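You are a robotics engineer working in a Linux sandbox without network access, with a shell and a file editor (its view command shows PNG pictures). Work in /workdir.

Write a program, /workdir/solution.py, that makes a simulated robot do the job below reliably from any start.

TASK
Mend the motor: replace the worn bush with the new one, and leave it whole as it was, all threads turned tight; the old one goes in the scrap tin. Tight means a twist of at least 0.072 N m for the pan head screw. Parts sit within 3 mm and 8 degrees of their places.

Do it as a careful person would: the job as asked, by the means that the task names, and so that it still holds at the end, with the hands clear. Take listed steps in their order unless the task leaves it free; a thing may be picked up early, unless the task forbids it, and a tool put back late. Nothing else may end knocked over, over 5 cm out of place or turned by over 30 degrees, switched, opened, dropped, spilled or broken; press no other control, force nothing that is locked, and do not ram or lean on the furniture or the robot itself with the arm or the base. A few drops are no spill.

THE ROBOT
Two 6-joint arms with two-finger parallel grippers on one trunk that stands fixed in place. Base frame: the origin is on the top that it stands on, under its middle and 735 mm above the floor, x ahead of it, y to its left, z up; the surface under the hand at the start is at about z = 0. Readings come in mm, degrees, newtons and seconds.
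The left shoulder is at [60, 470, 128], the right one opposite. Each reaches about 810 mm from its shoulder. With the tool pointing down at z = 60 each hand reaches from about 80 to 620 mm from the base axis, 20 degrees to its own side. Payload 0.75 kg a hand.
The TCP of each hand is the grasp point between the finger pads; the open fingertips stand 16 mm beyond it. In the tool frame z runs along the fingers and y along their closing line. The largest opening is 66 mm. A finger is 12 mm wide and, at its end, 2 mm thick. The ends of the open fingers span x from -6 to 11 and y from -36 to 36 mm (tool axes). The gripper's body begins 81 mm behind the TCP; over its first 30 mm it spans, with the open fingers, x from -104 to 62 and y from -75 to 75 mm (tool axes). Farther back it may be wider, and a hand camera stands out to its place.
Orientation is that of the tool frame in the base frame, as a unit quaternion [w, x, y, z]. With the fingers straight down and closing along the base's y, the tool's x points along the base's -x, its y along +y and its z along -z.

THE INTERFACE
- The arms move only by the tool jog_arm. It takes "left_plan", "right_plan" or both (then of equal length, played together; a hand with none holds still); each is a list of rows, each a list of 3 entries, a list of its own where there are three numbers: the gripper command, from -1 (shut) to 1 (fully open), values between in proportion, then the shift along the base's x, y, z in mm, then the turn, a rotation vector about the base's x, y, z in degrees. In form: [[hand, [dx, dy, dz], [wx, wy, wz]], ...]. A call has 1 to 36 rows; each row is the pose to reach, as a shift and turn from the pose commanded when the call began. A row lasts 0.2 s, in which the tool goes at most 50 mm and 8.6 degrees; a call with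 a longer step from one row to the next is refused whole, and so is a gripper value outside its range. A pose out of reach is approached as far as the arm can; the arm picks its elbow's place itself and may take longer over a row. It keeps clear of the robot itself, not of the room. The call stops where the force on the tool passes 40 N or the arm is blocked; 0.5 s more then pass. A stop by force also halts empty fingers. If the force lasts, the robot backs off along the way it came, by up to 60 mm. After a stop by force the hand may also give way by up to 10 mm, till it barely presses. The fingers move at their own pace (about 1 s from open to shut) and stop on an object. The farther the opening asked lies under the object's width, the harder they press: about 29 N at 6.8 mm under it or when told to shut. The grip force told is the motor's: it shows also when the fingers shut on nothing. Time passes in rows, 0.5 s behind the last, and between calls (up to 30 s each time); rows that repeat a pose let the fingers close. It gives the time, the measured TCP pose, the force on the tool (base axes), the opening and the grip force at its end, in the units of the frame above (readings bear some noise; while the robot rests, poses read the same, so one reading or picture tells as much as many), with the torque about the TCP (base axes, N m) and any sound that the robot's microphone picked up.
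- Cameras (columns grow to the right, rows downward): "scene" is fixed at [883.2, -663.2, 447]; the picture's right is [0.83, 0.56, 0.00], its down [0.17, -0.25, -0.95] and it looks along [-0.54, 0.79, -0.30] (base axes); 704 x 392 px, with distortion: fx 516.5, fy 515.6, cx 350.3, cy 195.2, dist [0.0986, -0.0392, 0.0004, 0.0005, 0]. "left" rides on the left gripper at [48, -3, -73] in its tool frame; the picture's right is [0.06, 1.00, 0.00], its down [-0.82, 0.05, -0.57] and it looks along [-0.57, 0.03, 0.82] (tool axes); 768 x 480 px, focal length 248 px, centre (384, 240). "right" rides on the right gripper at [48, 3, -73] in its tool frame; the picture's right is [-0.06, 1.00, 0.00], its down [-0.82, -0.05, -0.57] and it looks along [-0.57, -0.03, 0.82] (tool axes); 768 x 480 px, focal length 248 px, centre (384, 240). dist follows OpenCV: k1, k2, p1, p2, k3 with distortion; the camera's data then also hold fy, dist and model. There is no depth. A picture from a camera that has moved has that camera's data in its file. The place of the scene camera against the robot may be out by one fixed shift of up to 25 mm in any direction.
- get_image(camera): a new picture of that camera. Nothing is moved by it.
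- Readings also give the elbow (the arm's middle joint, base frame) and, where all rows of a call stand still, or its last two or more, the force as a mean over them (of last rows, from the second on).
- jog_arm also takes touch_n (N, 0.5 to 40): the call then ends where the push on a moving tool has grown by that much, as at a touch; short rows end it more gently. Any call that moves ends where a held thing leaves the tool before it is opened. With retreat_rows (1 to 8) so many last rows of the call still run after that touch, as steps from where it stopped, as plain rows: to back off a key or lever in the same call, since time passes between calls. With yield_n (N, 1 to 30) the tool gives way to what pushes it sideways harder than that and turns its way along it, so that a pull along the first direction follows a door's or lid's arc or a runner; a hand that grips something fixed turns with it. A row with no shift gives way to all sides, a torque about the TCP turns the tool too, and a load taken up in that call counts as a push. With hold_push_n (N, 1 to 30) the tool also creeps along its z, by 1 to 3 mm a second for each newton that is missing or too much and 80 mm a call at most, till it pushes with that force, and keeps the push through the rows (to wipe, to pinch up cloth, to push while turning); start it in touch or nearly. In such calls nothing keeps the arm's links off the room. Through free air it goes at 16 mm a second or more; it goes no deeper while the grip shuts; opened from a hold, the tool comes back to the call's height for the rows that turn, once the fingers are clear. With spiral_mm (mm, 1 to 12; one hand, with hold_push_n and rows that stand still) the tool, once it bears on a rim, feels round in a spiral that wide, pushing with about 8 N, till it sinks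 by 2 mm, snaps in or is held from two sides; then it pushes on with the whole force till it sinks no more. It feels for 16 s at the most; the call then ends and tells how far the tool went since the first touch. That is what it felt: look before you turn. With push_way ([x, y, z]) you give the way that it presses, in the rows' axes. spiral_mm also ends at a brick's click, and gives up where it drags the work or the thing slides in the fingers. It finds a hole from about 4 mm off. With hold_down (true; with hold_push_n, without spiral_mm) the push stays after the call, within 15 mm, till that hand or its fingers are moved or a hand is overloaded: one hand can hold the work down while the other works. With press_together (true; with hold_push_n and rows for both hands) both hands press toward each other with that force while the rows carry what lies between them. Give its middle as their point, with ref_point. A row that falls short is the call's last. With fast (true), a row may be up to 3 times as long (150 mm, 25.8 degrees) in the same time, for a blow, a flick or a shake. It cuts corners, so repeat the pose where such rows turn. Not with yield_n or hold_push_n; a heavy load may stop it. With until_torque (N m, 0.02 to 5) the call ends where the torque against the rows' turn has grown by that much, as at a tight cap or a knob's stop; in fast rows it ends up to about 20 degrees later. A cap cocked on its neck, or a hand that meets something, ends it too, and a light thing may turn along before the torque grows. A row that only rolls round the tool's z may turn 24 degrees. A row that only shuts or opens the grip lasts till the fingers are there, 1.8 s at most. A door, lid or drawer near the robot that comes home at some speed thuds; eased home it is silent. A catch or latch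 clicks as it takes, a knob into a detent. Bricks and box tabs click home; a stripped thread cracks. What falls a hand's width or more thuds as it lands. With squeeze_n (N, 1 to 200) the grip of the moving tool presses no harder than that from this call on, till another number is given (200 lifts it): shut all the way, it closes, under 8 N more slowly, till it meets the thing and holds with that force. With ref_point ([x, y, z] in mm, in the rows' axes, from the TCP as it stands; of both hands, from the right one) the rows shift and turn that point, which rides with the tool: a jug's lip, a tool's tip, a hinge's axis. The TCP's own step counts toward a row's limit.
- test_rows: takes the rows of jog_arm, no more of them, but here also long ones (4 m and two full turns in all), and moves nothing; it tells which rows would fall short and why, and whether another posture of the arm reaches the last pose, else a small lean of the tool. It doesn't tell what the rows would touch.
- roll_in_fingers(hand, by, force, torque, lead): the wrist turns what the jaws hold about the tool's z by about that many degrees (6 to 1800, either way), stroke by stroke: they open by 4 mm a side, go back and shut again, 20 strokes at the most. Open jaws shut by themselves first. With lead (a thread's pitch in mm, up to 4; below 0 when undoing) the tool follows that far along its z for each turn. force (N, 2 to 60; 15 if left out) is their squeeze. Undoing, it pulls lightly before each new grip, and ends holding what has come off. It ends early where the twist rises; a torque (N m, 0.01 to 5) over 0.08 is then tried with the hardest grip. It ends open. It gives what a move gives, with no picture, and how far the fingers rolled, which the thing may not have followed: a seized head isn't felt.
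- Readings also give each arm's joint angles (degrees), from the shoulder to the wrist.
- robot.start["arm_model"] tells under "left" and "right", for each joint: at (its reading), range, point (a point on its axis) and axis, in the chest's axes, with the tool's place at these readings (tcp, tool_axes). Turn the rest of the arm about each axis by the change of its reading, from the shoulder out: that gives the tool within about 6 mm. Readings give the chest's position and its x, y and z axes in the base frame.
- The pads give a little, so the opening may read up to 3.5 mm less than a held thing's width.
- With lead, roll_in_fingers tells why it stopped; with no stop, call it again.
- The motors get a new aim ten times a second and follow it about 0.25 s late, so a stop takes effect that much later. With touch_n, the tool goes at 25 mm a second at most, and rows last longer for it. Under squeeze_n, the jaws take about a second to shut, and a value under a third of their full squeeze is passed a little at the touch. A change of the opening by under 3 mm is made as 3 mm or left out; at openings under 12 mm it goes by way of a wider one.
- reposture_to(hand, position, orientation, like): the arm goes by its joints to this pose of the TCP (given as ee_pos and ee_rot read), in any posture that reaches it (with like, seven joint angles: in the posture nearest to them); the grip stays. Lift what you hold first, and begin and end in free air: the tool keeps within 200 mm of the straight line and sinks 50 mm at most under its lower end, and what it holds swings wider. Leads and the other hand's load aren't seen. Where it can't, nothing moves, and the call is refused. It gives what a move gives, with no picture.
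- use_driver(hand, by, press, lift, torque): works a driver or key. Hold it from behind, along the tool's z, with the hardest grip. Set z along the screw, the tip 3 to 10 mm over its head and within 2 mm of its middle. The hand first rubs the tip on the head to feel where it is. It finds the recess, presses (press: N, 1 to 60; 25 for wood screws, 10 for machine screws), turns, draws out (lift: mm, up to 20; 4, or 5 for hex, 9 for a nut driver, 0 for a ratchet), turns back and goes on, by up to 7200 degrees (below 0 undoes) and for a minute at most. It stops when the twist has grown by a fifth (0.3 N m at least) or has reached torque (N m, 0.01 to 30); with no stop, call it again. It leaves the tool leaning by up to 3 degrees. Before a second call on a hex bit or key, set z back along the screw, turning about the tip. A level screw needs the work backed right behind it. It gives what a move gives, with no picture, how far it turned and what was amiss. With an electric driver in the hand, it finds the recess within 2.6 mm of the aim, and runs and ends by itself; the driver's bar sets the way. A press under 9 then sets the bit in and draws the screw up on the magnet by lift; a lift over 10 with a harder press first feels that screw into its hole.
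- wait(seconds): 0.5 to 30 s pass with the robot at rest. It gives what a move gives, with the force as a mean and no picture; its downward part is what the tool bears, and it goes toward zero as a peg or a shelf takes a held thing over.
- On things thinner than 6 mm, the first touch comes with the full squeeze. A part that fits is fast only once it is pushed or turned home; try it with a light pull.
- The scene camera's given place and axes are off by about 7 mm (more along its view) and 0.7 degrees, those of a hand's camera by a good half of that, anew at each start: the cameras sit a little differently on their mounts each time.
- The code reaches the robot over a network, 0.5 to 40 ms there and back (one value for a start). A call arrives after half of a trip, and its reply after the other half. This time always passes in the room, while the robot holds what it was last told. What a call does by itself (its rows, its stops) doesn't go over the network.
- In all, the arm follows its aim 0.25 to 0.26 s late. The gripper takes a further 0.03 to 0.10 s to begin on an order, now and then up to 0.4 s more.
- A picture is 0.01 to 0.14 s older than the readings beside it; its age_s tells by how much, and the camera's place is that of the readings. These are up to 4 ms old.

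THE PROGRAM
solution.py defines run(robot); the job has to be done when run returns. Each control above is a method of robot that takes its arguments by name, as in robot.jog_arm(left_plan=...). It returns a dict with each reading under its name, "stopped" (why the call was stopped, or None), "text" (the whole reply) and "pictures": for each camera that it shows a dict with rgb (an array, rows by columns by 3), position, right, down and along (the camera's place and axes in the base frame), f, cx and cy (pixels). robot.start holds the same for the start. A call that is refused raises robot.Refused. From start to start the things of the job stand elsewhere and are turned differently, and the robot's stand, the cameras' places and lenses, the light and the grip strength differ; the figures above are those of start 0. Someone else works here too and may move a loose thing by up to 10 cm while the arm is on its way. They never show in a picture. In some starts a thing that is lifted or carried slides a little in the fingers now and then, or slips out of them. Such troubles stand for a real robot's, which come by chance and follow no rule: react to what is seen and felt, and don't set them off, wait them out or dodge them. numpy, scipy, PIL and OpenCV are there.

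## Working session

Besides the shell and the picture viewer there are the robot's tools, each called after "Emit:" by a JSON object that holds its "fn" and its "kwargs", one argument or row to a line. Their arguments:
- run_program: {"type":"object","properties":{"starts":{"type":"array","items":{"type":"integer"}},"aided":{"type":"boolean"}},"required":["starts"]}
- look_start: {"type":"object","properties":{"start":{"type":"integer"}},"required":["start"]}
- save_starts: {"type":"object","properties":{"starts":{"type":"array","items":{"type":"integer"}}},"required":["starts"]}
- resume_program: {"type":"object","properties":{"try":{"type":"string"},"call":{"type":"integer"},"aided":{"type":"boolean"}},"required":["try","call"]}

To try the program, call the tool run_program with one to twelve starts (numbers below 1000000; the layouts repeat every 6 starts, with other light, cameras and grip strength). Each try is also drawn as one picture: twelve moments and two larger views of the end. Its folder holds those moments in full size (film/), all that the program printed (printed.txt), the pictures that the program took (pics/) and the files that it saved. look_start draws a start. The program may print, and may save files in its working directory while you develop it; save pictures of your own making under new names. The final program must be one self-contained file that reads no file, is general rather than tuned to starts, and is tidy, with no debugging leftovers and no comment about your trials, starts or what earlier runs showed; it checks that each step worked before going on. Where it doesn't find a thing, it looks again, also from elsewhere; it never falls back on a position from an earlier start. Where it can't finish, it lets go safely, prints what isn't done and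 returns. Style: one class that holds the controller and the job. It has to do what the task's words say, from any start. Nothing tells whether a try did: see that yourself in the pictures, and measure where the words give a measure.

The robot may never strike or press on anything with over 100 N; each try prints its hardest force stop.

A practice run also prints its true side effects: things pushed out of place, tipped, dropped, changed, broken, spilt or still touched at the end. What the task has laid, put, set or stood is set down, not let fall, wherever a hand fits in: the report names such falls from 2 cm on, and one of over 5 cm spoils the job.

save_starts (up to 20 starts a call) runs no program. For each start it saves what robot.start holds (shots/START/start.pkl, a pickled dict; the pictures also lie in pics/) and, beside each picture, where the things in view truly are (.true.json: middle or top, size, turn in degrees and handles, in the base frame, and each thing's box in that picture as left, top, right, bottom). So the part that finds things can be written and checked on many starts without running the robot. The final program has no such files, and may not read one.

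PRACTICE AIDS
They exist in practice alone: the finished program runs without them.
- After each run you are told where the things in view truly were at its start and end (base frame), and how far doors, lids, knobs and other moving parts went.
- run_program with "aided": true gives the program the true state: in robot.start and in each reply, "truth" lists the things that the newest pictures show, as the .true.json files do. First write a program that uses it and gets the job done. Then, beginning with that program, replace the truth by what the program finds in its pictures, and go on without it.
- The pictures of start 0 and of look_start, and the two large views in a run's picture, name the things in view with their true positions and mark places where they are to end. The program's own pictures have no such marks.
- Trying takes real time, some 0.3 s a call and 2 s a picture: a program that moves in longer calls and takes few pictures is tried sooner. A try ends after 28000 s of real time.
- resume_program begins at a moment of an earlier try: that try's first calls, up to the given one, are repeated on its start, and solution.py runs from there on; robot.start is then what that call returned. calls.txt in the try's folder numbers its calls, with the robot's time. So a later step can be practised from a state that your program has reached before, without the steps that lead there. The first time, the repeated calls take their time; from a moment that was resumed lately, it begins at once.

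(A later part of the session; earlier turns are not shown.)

```bash
cd /workdir && sed -n 1,520p dev/core.py
```

```text
from collections import namedtuple

import cv2
import numpy as np
from scipy.ndimage import map_coordinates
from scipy.optimize import least_squares
from scipy.spatial.transform import Rotation

HANDS = ("left", "right")
JOINTS = [0, 1, 3, 4, 5, 6]
UP = np.array([0.0, 0.0, 1.0])
DOWN = np.diag([-1.0, 1.0, -1.0])
FULL_GAP = 66.0
TIP = np.array([0.0, 0.0, 16.0])
PAD = np.array([3.0, 0.0, 16.0])
WRIST_TO_TCP = 199.7
MAX_REACH = 596.0
CAMERA_AT = {"left": np.array([47.6, -2.8, -72.6]), "right": np.array([47.8, 2.8, -72.5])}
CAMERA_TURN = {"left": (-28.05, -26.47, 83.61), "right": (-26.9, -28.52, 90.19)}
TIP_CORNERS_X = (8.5, -1.9)
TAP_SCATTER = np.array([0.03, 0.05, 0.1, 0.09, 0.14, 0.1])
SOFTNESS = np.array([0.0, 0.016, 0.012, 0.04, 0.04, 0.0])

BOARD_Z = 12.0
LOW_Z = 75.0
SAFE_Z = 195.0
POST_Z = 111.6
CAP_Z = 115.0
SHAFT_Z = 162.0
CAP_HEIGHT = 41.0
CLEAR_Z = SHAFT_Z + 14
CAP_CLEAR_Z = SHAFT_Z + CAP_HEIGHT + 10
CAP_LEAN = 17.0
CAP_ROLL = -156.0
RING_LEAN = 18.0
SCREW_ANGLES = (225, 45, 315, 135)
SCREW_CIRCLE = 36.0
SCREW_LENGTH = 14.0
THREAD_LENGTH = 5.0
PITCH = 0.8
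STROKE_LOSS = 10.0
THREAD_TURN = THREAD_LENGTH / PITCH * 360
# A torque stop goes by what exceeds the wrist's friction: at FIRM the true twist has already passed TIGHT.
# The strokes that follow aim for TIGHT as told by the stop itself, which is close to what the fingers can hold.
FIRM = 0.05
TIGHT = 0.072
TIN_SIZE = (90.0, 110.0)
TIN_RIM_Z = 32.0
TIN_FLOOR_Z = 16.0

LOOKOUTS = ((410, -70), (400, -150), (350, -20), (480, -130), (420, -260), (330, -120))
SEARCH_SHIFTS = ((0, 0), (-50, 60), (-50, -60), (50, 0), (10, 120), (10, -120))
# Places of the fingertips for calibration: short of the cap, height over it, lean and roll.
CAP_VIEWS = {"right": ((10, 80, 14, 0), (10, 70, 12, 75), (25, 68, 8, 150), (0, 68, 17, 160), (10, 70, 20, 75),
                       (10, 70, 14, -60), (-10, 70, 30, 0), (110, 70, 25, 0), (25, 68, 8, -20)),
             "left": ((20, 80, 14, 0), (20, 70, 12, 75), (50, 68, 8, 150), (20, 70, 14, -60), (10, 70, 33, 0), (140, 70, 25, 0))}

# hold: height of the fingertips over the foot; opening: the gap at which they pass it, and pass between the posts;
# seat: height of the foot in the motor; lead: height of the first narrow bore over the foot;
# tint: logarithms of the wall's red/green, green/blue and brightness against the board's.
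Ring = namedtuple("Ring", "name radius bore height hold opening soft seat lead tint", defaults=[None] * 6)
SLINGER = Ring("oil slinger", 10.0, 4.5, 8.0, 3.4, 35.0, True, 110.0, 0.0, (0.65, -0.11, -0.87))
RETAINER = Ring("bush retainer", 14.4, 5.0, 30.0, 15.0, 38.0, False, 80.0, 28.0, (0.02, 0.05, -0.26))
FELT = Ring("felt ring", 11.0, 4.5, 8.0, 2.8, 36.0, True, 100.0, 0.0, (0.01, 0.2, -0.5))
WORN_BUSH = Ring("worn bush", 8.0, 4.6, 20.0, 12.0, 31.0, False, 80.0, 0.0, (0.1, 0.11, -0.85))
NEW_BUSH = Ring("new bush", 8.0, 4.4, 20.0, 12.0, 31.0, False, 80.0, 0.0, (0.2, 0.43, -0.55))
BOSS = Ring("cap's boss", 15.75, 12.5, 18.0, 10.0, 47.0)
SCREW_HEAD = Ring("screw head", 4.4, 3.0, 3.5)
TINT_SPREAD = (0.24, 0.22, 0.55)

# Where the parts are laid out, from the motor's axis. Both arms reach the bushes' place.
HAND_OVER = (-95, 95)
LAYOUT = {SLINGER: (-55, -150), RETAINER: (-45, -215), FELT: (-55, -280), WORN_BUSH: HAND_OVER}
CAP_PLACE = (50, -230)

# A thing in the fingers, in the tool's frame.
Held = namedtuple("Held", "ring foot axis")
Cap = namedtuple("Cap", "top axes")


def turn(vector):
    """Rotation matrix of a rotation vector in degrees."""
    return cv2.Rodrigues(np.radians(np.asarray(vector, float)))[0]


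def turn_of(matrix):
    """Rotation vector in degrees of a rotation matrix."""
    return Rotation.from_matrix(matrix).as_rotvec(degrees=True)


def about_z(angle):
    return turn([0, 0, angle])


def unit(vector):
    vector = np.asarray(vector, float)
    return vector / np.linalg.norm(vector, axis=-1, keepdims=True)


def polar(radius, angle, z=0.0):
    angle = np.radians(angle)
    return np.stack(np.broadcast_arrays(radius * np.cos(angle), radius * np.sin(angle), z), -1).astype(float)


def bearing(vector):
    return float(np.degrees(np.arctan2(vector[1], vector[0])))


def wrap(angle, period=360.0):
    return (angle + period / 2) % period - period / 2


def sample(image, pixels):
    return map_coordinates(image, [pixels[..., 1], pixels[..., 0]], order=1, mode="nearest")


def project(view, points):
    local = (np.asarray(points, float) - view["at"]) @ view["axes"]
    return local[..., :2] / np.maximum(local[..., 2:], 1e-3) * view["f"] + view["centre"]


def rays(view, pixels):
    flat = (np.asarray(pixels, float) - view["centre"]) / view["f"]
    return np.concatenate([flat, np.ones_like(flat[..., :1])], -1) @ view["axes"].T


def on_level(view, pixels, z):
    ray = rays(view, pixels)
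    return view["at"] + ray * (z - view["at"][2]) / np.minimum(ray[..., 2:], -1e-6)


def colours(image, pixels):
    flat = pixels.reshape(-1, pixels.shape[-2], 2).astype(np.float32)
    return cv2.remap(image, flat, None, cv2.INTER_LINEAR, borderMode=cv2.BORDER_REPLICATE).reshape(*pixels.shape[:-1], 3)


def contrast(image, pixels, steps):
    first, second = colours(image, pixels + steps), colours(image, pixels - steps)
    return np.linalg.norm(first - second, axis=-1), (first + second).mean(-1) / 2 + 25


def ring_outline(view, ring, foot, axis=UP, swell=0.0):
    """Pixels along a ring's visible edges, and the normals there. Takes many places at once."""
    foot = np.asarray(foot, float)[..., None, :]
    sight = view["at"] - foot
    near = unit(sight - (sight @ axis)[..., None] * axis)
    angle = np.radians(np.r_[0:360:15, 0:360:22.5, -60:61:15, [-87, 87] * 3])[:, None]
    radius = np.repeat([ring.radius + swell, ring.bore, ring.radius + swell], [24, 16, 15])[:, None]
    height = np.repeat([1, 0, 0.25, 0.5, 0.75], [40, 9, 2, 2, 2])[:, None] * ring.height
    outward = np.cos(angle) * near + np.sin(angle) * np.cross(axis, near)
    points = foot + radius * outward + height * axis
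    along = np.cross(axis, outward)
    along[..., -6:, :] = axis
    pixels = project(view, points)
    return pixels, unit(project(view, points + 0.1 * along) - pixels + 1e-9)[..., ::-1] * [-1, 1]


VENTS = np.concatenate([
    polar(radius, sector + (np.arange(count) - (count - 1) / 2) * pitch)
    for sector in (0, 90, 180, 270)
    for radius, pitch, count in ((24.5, 22.0, 3), (34.0, 15.4, 4), (43.5, 13.0, 5))])
# Points on the open motor, from the foot of its axis: the shaft, the posts, the body and its box.
MOTOR_OUTLINE = np.concatenate([polar(0, 0, [130, SHAFT_Z]), polar(45, np.arange(45, 360, 90), POST_Z),
                                polar(48, np.arange(0, 360, 20), 75), polar(80, [165, 180, 195], 60)])


class Unfinished(Exception):
    """The job cannot go on."""


class Stopped(Unfinished):
    """A move through free air ended early."""


class MotorRepair:
    def __init__(self, robot):
        self.robot = robot
        self.chain, self.shoulder = {}, {}
        chest = np.array(robot.start["chest position"], float)
        for hand in HANDS:
            model = robot.start["arm_model"][hand]
            left, _, right = np.linalg.svd(np.array(model["tool_axes"]).T)
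            self.chain[hand] = dict(
                zero=np.array(model["at"])[JOINTS], limits=np.array(model["range"])[JOINTS],
                points=np.array(model["point"])[JOINTS] + chest, axes=unit(np.array(model["axis"])[JOINTS]),
                tcp=np.array(model["tcp"]) + chest, tool=left @ right)
            self.shoulder[hand] = self.chain[hand]["points"][1]
        self.joints, self.reading, self.snaps = {}, None, 0
        self.note(robot.start)
        self.aim = {hand: self.joints[hand] + self.band(hand, self.joints[hand]).mean(0) for hand in HANDS}
        self.band_shift = {hand: np.zeros((2, 6)) for hand in HANDS}
        self.grip = {hand: 1.0 for hand in HANDS}
        self.errors = {hand: np.zeros(12) for hand in HANDS}
        self.motor, self.parked_cap, self.places = None, None, {}

    def log(self, *a):
        pass

    # ---------------------------------------------------------------- kinematics

    def forward(self, hand, joints):
        """TCP position, tool axes and Jacobian (mm and degrees per degree) at these joint angles."""
        chain = self.chain[hand]
        axes, shift, points, lines = np.eye(3), np.zeros(3), [], []
        for point, axis, angle in zip(chain["points"], chain["axes"], joints - chain["zero"]):
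            points.append(axes @ point + shift)
            lines.append(axes @ axis)
            axes = axes @ turn(axis * angle)
            shift = points[-1] - axes @ point
        position = axes @ chain["tcp"] + shift
        lines = np.array(lines)
        jacobian = np.vstack([np.radians(np.cross(lines, position - np.array(points))).T, lines.T])
        return position, axes @ chain["tool"], jacobian

    def inverse(self, hand, position, axes, joints):
        limits = self.chain[hand]["limits"] + [[4, -4]] * 6
        limits[2, 0] = 19.0
        weight = np.array([1, 1, 1, 3, 3, 3.0])
        for _ in range(60):
            now, now_axes, jacobian = self.forward(hand, joints)
            miss = np.r_[position - now, turn_of(axes @ now_axes.T)] * weight
            if np.linalg.norm(miss) < 0.01:
                break
            jacobian = jacobian * weight[:, None]
            step = np.linalg.solve(jacobian.T @ jacobian + 0.003 * np.eye(6), jacobian.T @ miss)
            joints = np.clip(joints + step * min(1, 10 / np.abs(step).max()), limits[:, 0], limits[:, 1])
        return joints, np.linalg.norm(miss)

    def note(self, reply):
        """Keeps a reply, and the joint angles that fit its coarse angles and its finer pose best."""
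        self.reading = reply
        self.snaps += "snap" in reply.get("text", "").partition("heard:")[2]
        for hand in HANDS:
            coarse = np.array(reply[hand + "_joint angles"], float)[JOINTS]
            position, axes, jacobian = self.forward(hand, coarse)
            read_axes = Rotation.from_quat(np.roll(reply[hand + "_ee_rot"], -1)).as_matrix()
            miss = np.r_[reply[hand + "_ee_pos"] - position, turn_of(read_axes @ axes.T)]
            weight = np.array([10, 10, 10, 15, 15, 15.0])
            self.joints[hand] = coarse + np.linalg.lstsq(
                np.vstack([jacobian * weight[:, None], 25 * np.eye(6)]), np.r_[miss * weight, np.zeros(6)], rcond=None)[0]
        return reply

    def pose(self, hand, point=TIP):
        """Where a point of the tool truly is, and the tool's true axes."""
        position, axes, _ = self.forward(hand, self.joints[hand] + self.errors[hand][:6])
        return position + axes @ point, axes

    def gap(self, hand):
        return self.reading[hand + "_finger_gap"]

    def attitude(self, hand, place, lean=0.0, roll=0.0):
        """Tool axes that lean away from the shoulder; at roll 0 the camera is on the shoulder's side."""
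        return about_z(bearing(place - self.shoulder[hand])) @ turn([0, -lean, 0]) @ DOWN @ about_z(roll)

    def least_lean(self, hand, place, reach=MAX_REACH):
        """The least lean with which the fingertips reach this place."""
        way = place - self.shoulder[hand]
        leans = np.arange(0.0, 70.0, 0.25)
        tool = polar(WRIST_TO_TCP + TIP[2], leans)
        return leans[np.argmax(np.hypot(np.linalg.norm(way[:2]) - tool[:, 1], way[2] + tool[:, 0]) <= reach)]

    # ---------------------------------------------------------------- motion

    def band(self, hand, joints):
        """How far each joint's aim leads it when it creeps down (row 0) or up (row 1) against friction."""
        position, axes, _ = self.forward(hand, joints)
        load = np.linalg.norm((position - WRIST_TO_TCP * axes[:, 2] - self.shoulder[hand])[:2]) - 400
        return np.array([[-0.25, -1.52 - 0.0058 * load, -1.05, -0.2, -0.3, -0.3],
                         [0.28, -0.32 - 0.0015 * load, 0.05, 0.2, 0.15, 0.35]])

    def send(self, hand, aims, gaps=None, **options):
        """Plays a list of joint aims, and of finger openings if given, as rows of jog_arm. Tells whether all ran."""
        plan, last = [], self.aim[hand]
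        for aim, gap in zip(aims, gaps or [None] * len(aims)):
            (before, before_axes, _), (after, after_axes, _) = self.forward(hand, last), self.forward(hand, aim)
            only_rolls = np.array_equal(aim[:5], last[:5])
            swing = np.linalg.norm(turn_of(after_axes @ before_axes.T)) / (23.5 if only_rolls else 8.2)
            count = int(max(np.linalg.norm(after - before) / 45, swing)) + 1
            plan += [(way, gap) for way in np.linspace(last, aim, count + 1)[1:]]
            last = aim
        for first in range(0, len(plan), 36):
            start, start_axes, _ = self.forward(hand, self.aim[hand])
            rows = []
            for aim, gap in plan[first:first + 36]:
                position, axes, _ = self.forward(hand, aim)
                if gap is not None:
                    self.grip[hand] = float(np.clip(2 * gap / FULL_GAP - 1, -1, 1))
                rows.append([self.grip[hand], (position - start).tolist(), turn_of(axes @ start_axes.T).tolist()])
            reply = self.note(self.robot.jog_arm(**{hand + "_plan": rows}, **options))
            self.aim[hand] = aim
            if reply["stopped"]:
                self.log("STOP", reply["stopped"])
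                self.hold_here(hand)
                return False
        return True

    def hold_here(self, hand):
        """Gives the arm an absolute aim that holds it where it stands, after the robot moved the aim by itself."""
        self.band_shift[hand][:] = 0
        self.aim[hand] = self.joints[hand] + self.band(hand, self.joints[hand]).mean(0)
        self.fix_aim(hand)

    def fix_aim(self, hand):
        position, axes, _ = self.forward(hand, self.aim[hand])
        try:
            self.note(self.robot.reposture_to(hand=hand, position=position.tolist(),
                                              orientation=np.roll(Rotation.from_matrix(axes).as_quat(), 1).tolist()))
        except self.robot.Refused as refusal:
            self.log("REFUSED", refusal)
            self.aim[hand] = self.joints[hand].copy()

    def learn_band(self, hand, before, heading):
        """Updates the friction band from how the joints followed a move through free air."""
        joints = self.joints[hand]
        lead = self.aim[hand] - joints - self.band(hand, joints)
        shift = self.band_shift[hand]
        for j in range(6):
            if heading[j]:
                side = int(heading[j] > 0)
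                if (joints[j] - before[j]) * heading[j] > 0.5:
                    shift[:, j] += 0.4 * np.clip(lead[side, j] - shift[side, j], -1, 1)

    def follow(self, hand, poses, point=TIP, free=True):
        """Carries a point of the tool through poses, with the aim leading each joint by its friction.
        A free move is one that should touch nothing."""
        offsets = self.errors[hand][:6]
        before = joints = self.joints[hand]
        lead = self.aim[hand] - joints
        anchor, heading, aims = joints.copy(), np.zeros(6), []
        for index, (place, axes) in enumerate(poses, 1):
            joints, miss = self.inverse(hand, place - axes @ point, axes, joints + offsets)
            joints = joints - offsets
            if miss > (2 if index == len(poses) else 25):
                raise Unfinished(f"a place is out of the {hand} arm's reach")
            moving = np.abs(joints - anchor) > 0.08
            heading[moving] = np.sign(joints - anchor)[moving]
            anchor[moving] = joints[moving]
            band = self.band(hand, joints) + self.band_shift[hand]
            lead = np.where(heading > 0, band[1], np.where(heading < 0, band[0], lead))
            aims.append(joints + lead)
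        done = self.send(hand, aims)
        if free and not done:
            raise Stopped(f"the {hand} arm was stopped on its way")
        if free:
            self.learn_band(hand, before, heading)

    def glide(self, hand, place, axes=None, point=TIP, step=25.0, free=True):
        """Carries a point of the tool along a straight line."""
        origin, origin_axes = self.pose(hand, point)
        swing = np.zeros(3) if axes is None else turn_of(axes @ origin_axes.T)
        count = int(max(np.linalg.norm(place - origin) / step, np.linalg.norm(swing) / 6.0)) + 1
        shares = np.arange(1, count + 1) / count
        poses = [(origin + (place - origin) * share, turn(swing * share) @ origin_axes) for share in shares]
        self.follow(hand, poses, point, free)

    def lean_and_roll(self, hand):
        place, axes = self.pose(hand)
        lean = np.degrees(np.arcsin(axes[:, 2] @ unit((place - self.shoulder[hand]) * [1, 1, 0])))
        roll = bearing(self.attitude(hand, place, lean).T @ axes[:, 0])
        return lean, roll

    def travel(self, hand, place, lean=0.0, roll=None, step=30.0, free=True):
        """Carries the fingertips along a straight line, leaning more than asked only where the reach demands."""
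        origin, origin_axes = self.pose(hand)
        first = np.array(self.lean_and_roll(hand))
        last = np.array([max(lean, self.least_lean(hand, place)), first[1] if roll is None else roll])
        rest = turn_of(origin_axes @ self.attitude(hand, origin, *first).T)
        swing = np.linalg.norm(last - first) + abs(bearing(place - self.shoulder[hand]) - bearing(origin - self.shoulder[hand]))
        count = int(max(np.linalg.norm(place - origin) / step, swing / 6.5)) + 1
        poses = []
        for share in np.arange(1, count + 1) / count:
            way, (lean, roll) = origin + (place - origin) * share, first + (last - first) * share
            poses.append((way, turn(rest * (1 - share)) @ self.attitude(hand, way, max(lean, self.least_lean(hand, way)), roll)))
        self.follow(hand, poses, free=free)

    def rise(self, hand, z, step=12.0):
        """Lifts the fingertips straight up to a height."""
        place = self.pose(hand)[0]
        if place[2] < z - 4:
            self.travel(hand, np.r_[place[:2], z], self.lean_and_roll(hand)[0], step=step, free=False)

    def must_keep_high(self, hand, place):
        """Whether the way to a place leads past the motor or over the parts that are laid out."""
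        way = np.linspace(self.pose(hand)[0], place, 20)
        return hand == "right" or np.linalg.norm(way[:, :2] - self.motor[:2], axis=1).min() < 115

    def go_over(self, hand, place, lean, roll=0.0):
        """Takes the fingertips up, across and down to a place, high enough to clear what they pass."""
        height = SAFE_Z if self.must_keep_high(hand, place) else LOW_Z
        if np.linalg.norm((place - self.pose(hand)[0])[:2]) > 20 or abs(self.lean_and_roll(hand)[1] - roll) > 20:
            self.rise(hand, height, step=25.0)
            self.travel(hand, np.r_[place[:2], max(height, place[2])], lean, roll)
        self.travel(hand, place, lean, roll)

    def withdraw(self, hand):
        """Takes a hand up and out to its own side."""
        self.rise(hand, SAFE_Z)
        self.travel(hand, np.array([400.0, 330.0 * np.sign(self.shoulder[hand][1]), 230.0]), 0.0, 0.0)

    def settle(self, hand, place, axes, point=TIP, within=0.4, height=0.8, angle=2.0, tries=14):
        """Taps the sticking joints along till a point of the tool rests at a place."""
        scale, known = 1 / np.array([within, within, height, angle, angle, angle]), self.band_shift[hand].copy()
        for attempt in range(tries + 1):
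            before = self.joints[hand]
            position, now_axes, jacobian = self.forward(hand, before + self.errors[hand][:6])
            arm = now_axes @ point
            miss = np.r_[place - position - arm, turn_of(axes @ now_axes.T)] * scale
            self.log("  settle", miss / scale)
            if max(np.linalg.norm(miss[:2]), abs(miss[2]), np.linalg.norm(miss[3:])) < 1:
                self.log("settled", attempt, miss / scale)
                return
            if attempt == tries:
                self.log("UNSETTLED", attempt, miss / scale)
                self.band_shift[hand] = known
                return
            jacobian[:3] += np.radians(np.cross(jacobian[3:].T, arm)).T
            step = self.cheapest_step(jacobian * scale[:, None], miss)
            heading = np.sign(step)
            nominal = self.band(hand, before)
            band = nominal + self.band_shift[hand]
            middle = before + band.mean(0)
            tap = middle + heading * 0.6 * (band[1] - band[0]) + 1.4 * step
            if not self.send(hand, [tap, middle + step]):
                return
            short = np.clip(step - (self.joints[hand] - before), -0.3, 0.3)
            for j in np.flatnonzero(heading):
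                self.band_shift[hand][int(heading[j] > 0), j] += 0.6 * short[j]
            width = np.diff(self.band_shift[hand], axis=0)[0]
            kept = np.clip(width, *(np.diff(nominal, axis=0) * [[-0.4], [0.8]]))
            self.band_shift[hand] = self.band_shift[hand].mean(0) + kept * [[-0.5], [0.5]]

    @staticmethod
    def cheapest_step(jacobian, miss):
        """The joint step that makes up a miss while moving as few joints as it can."""
        best = (np.inf, None)
        lever = np.linalg.norm(jacobian, axis=0)
        for choice in range(1, 64):
            used = [j for j in range(6) if choice >> j & 1]
            step = np.zeros(6)
            part = jacobian[:, used]
            step[used] = np.linalg.solve(part.T @ part + 0.5 * np.eye(len(used)), part.T @ miss)
            doubt = lever * (TAP_SCATTER + 0.15 * np.abs(step)) * (step != 0)
            cost = np.sum((jacobian @ step - miss) ** 2) + 0.5 * step @ step + 0.5 * doubt @ doubt
            best = min(best, (cost, step), key=lambda entry: entry[0])
        return best[1]

    def push_home(self, hand):
        """Bears straight down, harder and harder, till the held part snaps in or the push is firm."""
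        before, snaps, height = self.joints[hand], self.snaps, self.pose(hand)[0][2]
        rest = before + self.band(hand, before).mean(0)
        per_newton = -SOFTNESS * self.forward(hand, before)[2][2]
        for force in (15, 20, 25, 30, 35):
            ran = self.send(hand, [rest + force * per_newton] * 3)
            self.log("push", force, self.reading[hand + "_ft_force"], self.pose(hand)[0] - self.on_shaft(height), self.snaps - snaps)
            if not ran or self.snaps > snaps or self.reading[hand + "_ft_force"][2] > 31 or self.pose(hand)[0][2] < height - 4:
                break
        self.send(hand, [self.joints[hand] + self.band(hand, self.joints[hand]).mean(0)] * 2)

    def press_down(self, hand, place, axes, point, limit, radii):
        """Lowers a point of the tool toward a place, stirring while it stays above a height. Tells whether it got below."""
        self.glide(hand, place, axes, point, step=2.5, free=False)
        for radius in radii:
            self.log("pressing", radius, self.pose(hand, point)[0] - np.r_[place[:2], limit], self.reading[hand + "_ft_force"], self.gap(hand))
            if self.pose(hand, point)[0][2] < limit:
                break
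            circle = place - UP + np.r_[polar(radius, np.arange(0, 361, 45)), [[0, 0, 0]]]
            self.follow(hand, [(way, axes) for way in circle], point, free=False)
        return self.pose(hand, point)[0][2] < limit

    def set_gap(self, hand, gap, **options):
        self.send(hand, [self.aim[hand]], [gap], **options)

    # ---------------------------------------------------------------- cameras

    def place_camera(self, view, errors):
        position, axes, _ = self.forward(view["hand"], view["joints"] + errors[:6])
        mount = turn(errors[9:12]) @ turn(CAMERA_TURN[view["hand"]])
        return dict(view, at=position + axes @ (CAMERA_AT[view["hand"]] + errors[6:9]), axes=axes @ mount,
                    tcp=position, tool=axes)

    def look(self, hand):
        self.note(self.robot.wait(seconds=0.5))
        picture = self.robot.get_image(camera=hand)["pictures"][hand]
        view = dict(hand=hand, rgb=picture["rgb"].astype(np.float32), f=picture["f"], gap=self.gap(hand),
                    centre=np.array([picture["cx"], picture["cy"]]) - 0.5, joints=self.joints[hand].copy())
        return self.place_camera(view, self.errors[hand])

    def tip_corners(self, gap):
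        return np.array([[x, side * gap / 2, TIP[2]] for side in (-1, 1) for x in TIP_CORNERS_X])

    def find_fingertips(self, view):
        """The two corners of each open fingertip in the picture, or None against an unquiet background."""
        grey = view["rgb"].mean(2)
        tone = np.log(cv2.GaussianBlur(grey, (0, 0), 1) + 10)
        guess = project(view, view["tcp"] + self.tip_corners(view["gap"]) @ view["tool"].T)
        flanks = {"right": (((-28, 10), (-7, 21)), ((30, 6.5), (10, 25))),
                  "left": (((-30, 6.5), (-10, 25)), ((28, 10), (7, 21)))}[view["hand"]]
        shifts = np.stack(np.meshgrid(np.arange(-30, 31), np.arange(-30, 31)), -1).reshape(-1, 1, 1, 2)
        across, corners = np.arange(-5, 5.01, 0.25), []
        for (upper, lower), (back, inner), side in zip(guess.reshape(2, 2, 2), unit(flanks), (-1, 1)):
            ends = np.array([[upper + 6 * back, upper + 45 * back],
                             [upper + 0.15 * (lower - upper), upper + 0.85 * (lower - upper)],
                             [lower + 3 * inner, lower + 22 * inner]])
            points = ends[:, :1] + (ends[:, 1:] - ends[:, :1]) * np.linspace(0, 1, 16)[:, None]
            normals = unit(ends[:, 1:] - ends[:, :1])[..., ::-1] * [-1, 1]
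            normals *= np.sign(np.sum(normals * (ends[:, :1] - (upper + lower) / 2 - [15 * side, 5]), -1))[..., None]
            contrast = sample(tone, shifts + points + 2.5 * normals) - sample(tone, shifts + points - 2.5 * normals)
            points = points + shifts[np.clip(contrast, -1, 0.7).mean((1, 2)).argmax(), 0]
            lines = []
            for line, normal in zip(points, normals):
                slope = np.gradient(sample(grey, line[:, None] + normal * across[:, None]), axis=1)
                slope = cv2.GaussianBlur(slope, (9, 1), 2)
                weight = np.clip(slope - 0.5 * slope.max(1, keepdims=True), 0, None) + 1e-9
                edge = line + normal * (weight @ across / weight.sum(1))[:, None]
                fit = cv2.fitLine(edge.astype(np.float32), cv2.DIST_HUBER, 0, 0.01, 0.01).ravel()
                if np.std(edge @ [-fit[1], fit[0]]) > 0.35:
                    return None
                lines.append([-fit[1], fit[0], fit[1] * fit[2] - fit[0] * fit[3]])
            for first, second in zip(lines, lines[1:]):
                corner = np.cross(first, second)
```

```bash
cd /workdir && sed -n 520,940p dev/core.py
```

```text
                corner = np.cross(first, second)
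                corners.append(corner[:2] / corner[2])
        return np.array(corners)

    def calibrate(self, hand, fingertips, sightings, motor):
        """Fits the arm's joint offsets and its camera's mount to fingertips and vents. Gives the motor's place."""
        spread = np.array([1, 1, 1, 3, 3, 6, 3, 3, 3, 0.4, 0.4, 0.4, 20, 20, 1e-3, 10])

        def misfit(values):
            errors, place = values[:12], motor + values[12:]
            parts = [values / spread]
            for view, corners in fingertips:
                view = self.place_camera(view, errors)
                tips = project(view, view["tcp"] + self.tip_corners(view["gap"]) @ view["tool"].T)
                parts.append((tips - corners).ravel() / 0.15)
            for view, points, pixels in sightings:
                world = points @ about_z(place[3]).T + place[:3]
                parts.append((project(self.place_camera(view, errors), world) - pixels).ravel() / np.sqrt(len(points) * 0.03))
            return np.concatenate(parts)

        fit = least_squares(misfit, np.r_[self.errors[hand], np.zeros(4)], loss="soft_l1", f_scale=2.0, x_scale="jac")
        self.errors[hand] = fit.x[:12]
        self.log("calib" if len(sightings) > 5 else "  calib", hand, fit.x[:12], motor + fit.x[12:], np.abs(fit.fun[16:24]).max(), np.std(fit.fun[24:]) if sightings else "")
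        return motor + fit.x[12:]

    def find_vents(self, view):
        grey = cv2.GaussianBlur(view["rgb"].min(2), (0, 0), 0.5)
        ground = cv2.morphologyEx(grey, cv2.MORPH_CLOSE, cv2.getStructuringElement(cv2.MORPH_ELLIPSE, (31, 31)))
        dark = (grey < 0.66 * ground) & (ground > 0.55 * np.percentile(grey, 99.5))
        _, _, boxes, centres = cv2.connectedComponentsWithStats(dark.astype(np.uint8), connectivity=4)
        area = boxes[:, 4]
        return centres[(area > 6) & (area < 700) & (area > 0.4 * boxes[:, 2] * boxes[:, 3])]

    def find_cap(self, view, z, near=None):
        """Finds the cap by its vents. Gives its top's middle, its axes, the vents matched and their pixels."""
        pixels = self.find_vents(view)
        seen = on_level(view, pixels, z)[:, :2]
        keep = np.linalg.norm(seen - (view["at"] if near is None else near)[:2], axis=1) < (450 if near is None else 70)
        pixels, seen = pixels[keep], seen[keep]
        if len(seen) < 12:
            return None
        crowd = (np.linalg.norm(seen[:, None] - seen, axis=2) < 30).sum(1)
        middle = seen[crowd.argmax()]
        best = (0, None, None)
        for scale in (0.94, 1.0, 1.06):
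            for yaw in np.arange(-45, 45, 2.0):
                votes = (seen[:, None] - scale * (VENTS @ about_z(yaw).T)[:, :2] - middle).reshape(-1, 2)
                tally = np.histogram2d(*votes.T, bins=140, range=[[-70, 70]] * 2)[0]
                tally = cv2.GaussianBlur(tally, (0, 0), 1.1)
                if tally.max() > best[0]:
                    best = (tally.max(), middle + np.array(np.unravel_index(tally.argmax(), tally.shape)) - 69.5, yaw, scale)
        _, centre, yaw, scale = best
        centre = view["at"] + (np.r_[centre, z] - view["at"]) / scale
        values = np.r_[centre, 0, 0, 0]

        def vents(values):
            return project(view, values[:3] + VENTS @ (turn(values[3:]) @ about_z(yaw)).T)

        for gate in (5, 3.5, 2, 1.5):
            apart = np.linalg.norm(vents(values)[:, None] - pixels, axis=2)
            found = apart.min(1) < gate
            if found.sum() < 12:
                return None
            matched = pixels[apart.argmin(1)[found]]
            values = least_squares(lambda v: np.r_[(vents(v)[found] - matched).ravel(), v[3:5] * 0.05], values,
                                   loss="soft_l1", f_scale=0.4).x
        return values[:3], turn(values[3:]) @ about_z(yaw), VENTS[found], matched

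    def sight_posts(self, view):
        """Places the open motor by the dark holes of its posts; tells whether they were seen."""
        steps = np.arange(-10, 10.1, 0.25)
        grid = np.stack(np.meshgrid(steps, steps, [0.0]), -1)[:, :, 0]
        radius = np.linalg.norm(grid, axis=-1)[18:-18, 18:-18]
        hole, rim = radius < 2.3, (radius > 3.3) & (radius < 5.5)
        template = (rim / rim.sum() - hole / hole.sum()).astype(np.float32)
        spokes = polar(SCREW_CIRCLE, np.array(SCREW_ANGLES) + self.motor[3])
        rows, shifts = [], []
        for spoke in spokes:
            patch = sample(view["rgb"].mean(2), project(view, np.r_[self.motor[:2], POST_Z] + spoke + grid))
            match = cv2.matchTemplate(patch.astype(np.float32), template, cv2.TM_CCOEFF_NORMED)
            peak = np.unravel_index(match.argmax(), match.shape)
            self.log("  post", match.max(), np.array(peak[::-1]) / 4 - 4.5)
            if match.max() > 0.6:
                weight = np.clip(match - 0.8 * match.max(), 0, None)
                rows += [[1, 0, -np.radians(spoke[1])], [0, 1, np.radians(spoke[0])]]
                shifts += [weight.sum(side) @ steps[22:-22] / weight.sum() for side in (0, 1)]
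        if len(rows) < 4:
            return False
        shift = np.linalg.lstsq(np.array(rows + [[0, 0, 0.3]]), np.r_[shifts, 0], rcond=None)[0]
        self.log("posts", len(rows) // 2, shift, rows @ shift - shifts)
        if np.abs(rows @ shift - shifts).max() > 0.8:
            return False
        self.motor[[0, 1, 3]] += shift
        return True

    def fit_ring(self, view, ring, foot, spread, axis=UP):
        """Fits a ring's outline to the picture's edges. Gives its foot, its axis and the share of the outline found."""
        image, across = cv2.GaussianBlur(view["rgb"], (0, 0), 0.7), np.arange(-4, 4.01, 0.125)
        values = np.zeros(6)

        def placed(values):
            return foot + values[:3], turn([*values[3:5], 0]) @ axis, values[5]

        for width in (3.0, 1.5, 1.0):
            pixels, normals = ring_outline(view, ring, *placed(values))
            step, level = contrast(image, pixels[:, None] + normals[:, None] * across[:, None], 0.7 * normals[:, None])
            best = (step * np.exp(-0.25 * (across / width) ** 2)).argmax(1)
            edges = pixels + normals * across[best, None]
            weight = np.clip((step / level)[np.arange(len(best)), best] / 0.15, 0, 1)
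            fit = least_squares(lambda v: np.r_[np.sum((ring_outline(view, ring, *placed(v))[0] - edges) * normals, 1)
                                                * weight / 0.4, v / np.r_[spread, 0.3]], values, loss="cauchy")
            values = fit.x
        return *placed(values)[:2], np.mean((np.abs(fit.fun[:-6]) < 2 * weight) & (weight > 0.3))

    def find_ring(self, view, ring, near, reach):
        """The foot of a ring that stands upright within reach of a place and on its level, or None."""
        image = cv2.GaussianBlur(view["rgb"], (0, 0), 1.0)
        steps = np.arange(-reach, reach + 0.1, max(1.0, reach / 75))
        feet = near + np.stack(np.meshgrid(steps, steps, [0.0]), -1).reshape(-1, 3)
        pixels, normals = ring_outline(view, ring, feet)
        step, level = contrast(image, pixels, 1.5 * normals)
        score = np.sqrt(np.clip(step / level, 0, 0.4)).mean(1)
        for other, place in self.places.items():
            if other != ring:
                score[np.linalg.norm(feet - place, axis=1) < 25] = 0
        for _ in range(12):
            guess = feet[score.argmax()]
            foot, _, share = self.fit_ring(view, ring, guess, [3, 3, 0.01, 0.01, 0.01])
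            facing = polar(ring.radius, bearing(view["at"] - foot) + np.arange(-50, 51, 10), ring.height / 2)
            wall, board = (np.log(np.median(colours(image, project(view, foot + points)), 0) + 25)
                           for points in (facing, polar(ring.radius + 25, np.arange(0, 360, 15))))
            tint = np.r_[np.diff(board - wall), np.mean(wall - board)]
            self.log("ring", ring.name, foot, score.max(), share, tint[:2], tint[2])
            if share > (0.78 if reach < 50 else 0.65) and score.max() > 0.4 and np.linalg.norm((tint - ring.tint) / TINT_SPREAD) < 1:
                return foot
            score[np.linalg.norm(feet - guess, axis=1) < ring.radius] = 0
        return None

    def is_red(self, view, points):
        pixels = project(view, points)
        red, green, blue = np.moveaxis(np.log(colours(view["rgb"], pixels) + 25), -1, 0)
        return (np.abs(pixels - view["centre"]) < view["centre"]).all(-1) & (red - green > np.maximum(0.2, 2.5 * (green - blue)))

    def find_tin(self, view):
        """The middle of the red tin's floor, or None."""
        steps = np.arange(-220, 221, 2.0)
        grid = np.r_[view["tcp"][:2], TIN_RIM_Z] + np.stack(np.meshgrid(steps, steps, [0.0]), -1)[:, :, 0]
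        mask = cv2.morphologyEx(self.is_red(view, grid).astype(np.uint8), cv2.MORPH_OPEN, np.ones((3, 3)))
        for outline in cv2.findContours(mask, cv2.RETR_EXTERNAL, cv2.CHAIN_APPROX_SIMPLE)[0]:
            middle, sides, _ = cv2.minAreaRect(outline)
            if np.abs(2 * np.sort(sides) - TIN_SIZE).max() < 16 and 4 * cv2.contourArea(outline) > 0.75 * np.prod(TIN_SIZE):
                self.log("tin", grid[0, 0, :2] + 2 * np.array(middle), 2 * np.sort(sides), 4 * cv2.contourArea(outline))
                return np.r_[grid[0, 0, :2] + 2 * np.array(middle), TIN_FLOOR_Z]
        return None

    # ---------------------------------------------------------------- screws

    def screw_place(self, angle):
        return self.motor[:3] + polar(SCREW_CIRCLE, angle + self.motor[3])

    def rolled(self, aim, start, end, step=23):
        """An aim with the wrist rolling from one angle to another."""
        count = int(abs(end - start) / step) + 1
        return [np.r_[aim[:5], angle] for angle in np.linspace(start, end, count + 1)[1:]]

    def height_tap(self, hand, rise):
        """The shoulder's aim for one row that moves the tool up by about this much."""
        joints = self.joints[hand]
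        step = rise / self.forward(hand, joints)[2][2, 1]
        band = self.band(hand, joints)[:, 1] + self.band_shift[hand][:, 1]
        return joints[1] + band.mean() + np.sign(step) * 0.6 * (band[1] - band[0]) + 1.4 * step

    def sight_cap(self, hand):
        found = self.find_cap(self.look(hand), CAP_Z, self.motor[:3])
        if found is not None:
            self.log("cap moved", found[0] - self.motor[:3], turn_of(found[1]), len(found[2]))
            self.motor[:2] = found[0][:2]
            self.motor[3] += wrap(bearing(found[1][:, 0]) - self.motor[3], 90)
        return found

    def straddle_screw(self, hand, angle, risen):
        """Brings the open fingers down round a screw's head. Gives the joints and the lean there, and whether
        the screw lies behind the shaft, where the arm is stretched and the fingers have little room."""
        place = self.screw_place(angle)
        outward = unit((place - self.shoulder[hand]) * [1, 1, 0])
        far = (place - self.motor[:3]) @ outward > SCREW_CIRCLE / 2
        lean = self.least_lean(hand, place + UP, 593.0 if far else 583.0)
        middle = wrap(bearing(self.attitude(hand, place, lean).T @ (place - self.on_shaft(SHAFT_Z))), 180 if far else 360)
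        self.set_gap(hand, 19)
        if np.linalg.norm((self.pose(hand)[0] - place)[:2]) > 12:
            self.rise(hand, CAP_Z + 60)
            self.travel(hand, place + 60 * UP, lean, middle)
            self.sight_cap(hand)
        place = self.screw_place(angle) + 0.1 * lean * outward
        near = place + (risen + 9) * UP
        axes = self.attitude(hand, near, max(lean, self.least_lean(hand, near)), middle)
        self.glide(hand, near, axes, step=12)
        self.settle(hand, near, axes, within=1.2, height=3.0)
        axes = self.attitude(hand, place, lean, middle)
        low = place + (1.5 + risen / 2) * UP
        self.glide(hand, low, axes, step=3, free=False)
        offsets = self.errors[hand][:6]
        joints = self.inverse(hand, low - axes @ TIP, axes, self.joints[hand] + offsets)[0] - offsets
        self.log("screw", angle, place, lean, middle, self.pose(hand)[0] - place)
        return joints, lean, far

    def regrip(self, hand, rest, tap, gap):
        """Opens the fingers, rolls them back, taps them up or down if asked and shuts them on the head again."""
        aims = [self.aim[hand], np.r_[rest[:5], self.aim[hand][5]], *self.rolled(rest, self.aim[hand][5], rest[5])]
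        if tap:
            aims += [np.r_[rest[0], self.height_tap(hand, tap), rest[2:]], rest]
        self.send(hand, aims + [rest] * 3, [15] * (len(aims) + 2) + [gap])
        return self.holds_head(hand) and self.reading[hand + "_gripper_force"] > 8.5

    def holds_head(self, hand):
        return 6.9 < self.gap(hand) < 10.5

    def leave_head(self, hand, roll):
        self.set_gap(hand, 15)
        self.send(hand, self.rolled(self.aim[hand], self.aim[hand][5], roll))
        self.set_gap(hand, 19)

    def strokes(self, hand, angle, way, risen, hard):
        """Grips a screw's head anew for each stroke of the wrist, in (way 1) or out (-1), and gives the stroke's aims."""
        for _ in range(25):
            joints, lean, far = self.straddle_screw(hand, angle, risen)
            span = way * (44 if hard else 54 if far else 100)
            rest = joints + (self.band(hand, joints) + self.band_shift[hand]).mean(0)
            rest[1:3] += min(0.5, 0.15 + 0.035 * lean)
            rest[5] = joints[5] - span / 2
            floor, misses = CAP_Z + 7 * np.sin(np.radians(lean)), 0
            while misses < 2:
                over, room = self.pose(hand)[0][2] - floor, CAP_Z + 2.5 + 0.8 * risen - floor
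                astray = over > 0.8 * room or (way > 0 and not far and over < 0.4)
                held = self.regrip(hand, rest, astray * (0.45 * room - over), 0 if hard else 5.5)
                self.log("  " if held else "miss", f"risen {risen:.1f}", self.pose(hand)[0] - self.screw_place(angle), self.gap(hand), self.reading[hand + "_gripper_force"])
                misses = 0 if held else misses + 1
                if held:
                    yield np.array(self.rolled(rest, rest[5], rest[5] + span, 4 if hard else 23))
                    risen = np.clip(risen - (span - way * STROKE_LOSS) / 360 * PITCH, 0, THREAD_LENGTH)
            self.leave_head(hand, joints[5])
            self.rise(hand, CAP_Z + 24)
            self.sight_cap(hand)
        raise Unfinished("a screw's head could not be gripped")

    def spin_screw(self, hand, angle, way, total, risen):
        """Runs a loose screw in or out by so many degrees, with a light grip. Going in, that grip slips off
        once the head is down; going out, a stroke that loses the head counts for little."""
        for stroke in self.strokes(hand, angle, way, risen, hard=False):
            span = abs(stroke[-1, 5] - self.joints[hand][5])
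            kept = self.send(hand, [*stroke, stroke[-1]])
            total -= span - STROKE_LOSS if kept or way > 0 else STROKE_LOSS
            if total <= 0:
                return self.leave_head(hand, stroke[:, 5].mean())

    def strain_screw(self, hand, angle, way, torque, tries):
        """Works a screw with the hardest grip till, twice running, it withstands a torque going in or gives
        way below it going out. Tells whether it did. A stroke that loses the head doesn't count."""
        running = 0
        for count, stroke in enumerate(self.strokes(hand, angle, way, 0.0, hard=True), 1):
            self.log("  before", self.pose(hand)[0] - self.screw_place(angle))
            withstood = not self.send(hand, stroke, until_torque=torque)
            self.log("torque", torque, withstood, self.joints[hand][5] - stroke[0, 5], self.pose(hand)[0] - self.screw_place(angle), self.gap(hand))
            if self.holds_head(hand):
                running = running + 1 if withstood == (way > 0) else 0
                if withstood:
                    self.send(hand, self.rolled(stroke[-1], self.aim[hand][5], stroke[-1, 5], 3))
            if running == 2 or count == tries:
                self.leave_head(hand, stroke[:, 5].mean())
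                return running == 2

    def undo_screw(self, hand, angle):
        if not self.strain_screw(hand, angle, -1, FIRM, 20):
            raise Unfinished("a screw does not come loose")
        self.spin_screw(hand, angle, -1, THREAD_TURN + 300, 0.0)

    def tighten_screw(self, hand, angle):
        self.spin_screw(hand, angle, 1, THREAD_TURN, THREAD_LENGTH)
        if not self.strain_screw(hand, angle, 1, FIRM, 50):
            raise Unfinished("a screw does not get tight")
        self.strain_screw(hand, angle, 1, TIGHT, 10)

    # ---------------------------------------------------------------- handling

    def on_shaft(self, z):
        return np.r_[self.motor[:2], z]

    def beside_motor(self, shift):
        return np.r_[self.motor[:2] + shift, BOARD_Z]

    def in_tool(self, hand, place):
        position, axes = self.pose(hand, np.zeros(3))
        return axes.T @ (place - position)

    def holds(self, hand, ring):
        return -5 < self.gap(hand) - 2 * ring.radius < 2

    def grasp(self, hand, ring, foot, axes):
        """Lowers the open fingers round an upright ring and shuts them. Lets go again if they miss it."""
        above, place = foot + (ring.height + 5) * UP, foot + (ring.hold + 0.5) * UP
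        self.set_gap(hand, ring.opening)
        self.glide(hand, above, axes, PAD, step=12)
        self.settle(hand, above, axes, PAD, within=2.0, height=4.0)
        self.glide(hand, place, axes, PAD, step=4, free=False)
        self.settle(hand, place, axes, PAD, within=1.0, height=0.9, tries=8)
        self.set_gap(hand, 0, squeeze_n=3 if ring.soft else 200)
        if self.holds(hand, ring):
            return True
        self.log("GRASP MISSED", ring.name, self.gap(hand))
        self.let_go(hand, ring)
        return False

    def let_go(self, hand, ring):
        self.set_gap(hand, ring.opening, squeeze_n=200)
        self.rise(hand, self.pose(hand)[0][2] + 30)

    def bring(self, hand, ring, point, way):
        """Carries a point of a held thing through poses. Tells whether the thing is still in the fingers."""
        for place, axes in way:
            try:
                if np.linalg.norm(place - self.pose(hand, point)[0]) > 5:
                    self.glide(hand, place, axes, point, step=18)
                    self.log("brought", ring.name, self.pose(hand, point)[0] - place)
            except Stopped:
                self.note(self.robot.wait(seconds=1.5))
                if self.holds(hand, ring):
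                    raise
            if not self.holds(hand, ring):
                self.log("LOST", ring.name, self.pose(hand)[0])
                self.set_gap(hand, ring.opening, squeeze_n=200)
                return False
        return True

    def draw_off(self, hand, ring, point, axes, clear):
        """Lifts a point of a held thing up the shaft, past a height. If the thing sticks, takes it back down.
        Tells whether it is off and still held; if not, the hand has let go."""
        seat = self.pose(hand, point)[0]
        for extra in (10, 20):
            self.glide(hand, self.on_shaft(clear + extra), axes, point, step=6, free=False)
            self.log("drawn", ring.name, self.pose(hand, point)[0] - self.on_shaft(clear), self.gap(hand))
            if not self.holds(hand, ring):
                break
            if self.pose(hand, point)[0][2] > clear:
                return True
        else:
            self.glide(hand, seat, axes, point, step=6, free=False)
        self.log("LOST on shaft", ring.name)
        self.let_go(hand, ring)
        return False

    def views_round(self, hand, middle):
        """Gives views from high up, first over a place and then from all round it."""
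        self.set_gap(hand, FULL_GAP)
        for shift in SEARCH_SHIFTS:
            place = np.r_[middle[:2] + shift, SAFE_Z]
            if 280 < np.linalg.norm((place - self.shoulder[hand])[:2]) < 660 and place[0] > 300:
                self.go_over(hand, place, 5.0)
                yield self.look(hand)

    # ---------------------------------------------------------------- rings

    def lean_for(self, hand, ring, foot):
        """The least lean with which a hand reaches a ring on the board and keeps clear of the motor, or None.
        Across the motor, where the arm comes near the leaflet, it goes only to the place for handing over."""
        across = (self.motor[1] - foot[1]) * np.sign(self.shoulder[hand][1])
        if across > 40 and np.linalg.norm(foot - self.beside_motor(HAND_OVER)) > 20:
            return None
        for lean in RING_LEAN + np.arange(0, 19, 6):
            x, y, z = ((self.on_shaft(-ring.hold) + MOTOR_OUTLINE - foot) @ self.attitude(hand, foot, lean)).T
            fingers = (z < 0) & (np.abs(x - 3) < 25) & (np.abs(y) < 46)
            body = (z < -97) & (x > -110) & (x < 70) & (np.abs(y) < 82)
            if lean >= self.least_lean(hand, foot, 560) and not np.any(fingers | body):
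                return lean
        return None

    def sight_ring(self, hand, ring, near):
        self.go_over(hand, np.r_[near[:2], LOW_Z], self.lean_for(hand, ring, near))
        return self.find_ring(self.look(hand), ring, near, 20)

    def search_ring(self, hand, ring, middle):
        for view in self.views_round(hand, middle):
            foot = self.find_ring(view, ring, np.r_[view["tcp"][:2], BOARD_Z], 150)
            if foot is not None and self.lean_for(hand, ring, foot):
                foot = self.sight_ring(hand, ring, foot)
            if foot is not None:
                return foot
        raise Unfinished(f"the {ring.name} was not found standing on the board")

    def locate(self, hand, ring):
        """Finds a ring on the board: from close above where it was left, else from higher up and all round."""
        self.set_gap(hand, FULL_GAP)
        near = self.places[ring]
        foot = self.sight_ring(hand, ring, near) if self.lean_for(hand, ring, near) else None
        self.places[ring] = self.search_ring(hand, ring, near) if foot is None else foot
        return self.places[ring]

    def take_ring(self, hand, ring, foot, lean=RING_LEAN):
        """Grips a standing ring. Gives how it is held, or None."""
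        if not self.grasp(hand, ring, foot, self.attitude(hand, foot, lean)):
            return None
        view = self.look(hand)
        guess = foot - view["tool"][:, 1] * self.in_tool(hand, foot)[1]
        seen, _, share = self.fit_ring(view, ring, guess, [2, 2, 0.01, 0.01, 0.01])
        self.log("took", ring.name, self.in_tool(hand, guess), self.in_tool(hand, seen), share, self.gap(hand), self.reading[hand + "_gripper_force"])
        return Held(ring, self.in_tool(hand, seen if share > 0.5 else guess) * [1, 0, 1], view["tool"].T @ UP)

    def pick_up(self, hand, ring):
        """Takes a ring from the board. If it stands where this hand has no room, the other hands it over."""
        other = HANDS[hand == "left"]
        for _ in range(5):
            foot = self.locate(hand, ring)
            lean = self.lean_for(hand, ring, foot)
            if lean:
                held = self.take_ring(hand, ring, foot, lean)
                if held:
                    return held
            elif self.lean_for(other, ring, foot):
                self.withdraw(hand)
                self.hand_over(other, ring)
            else:
                raise Unfinished(f"neither hand has room to take the {ring.name}")
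```

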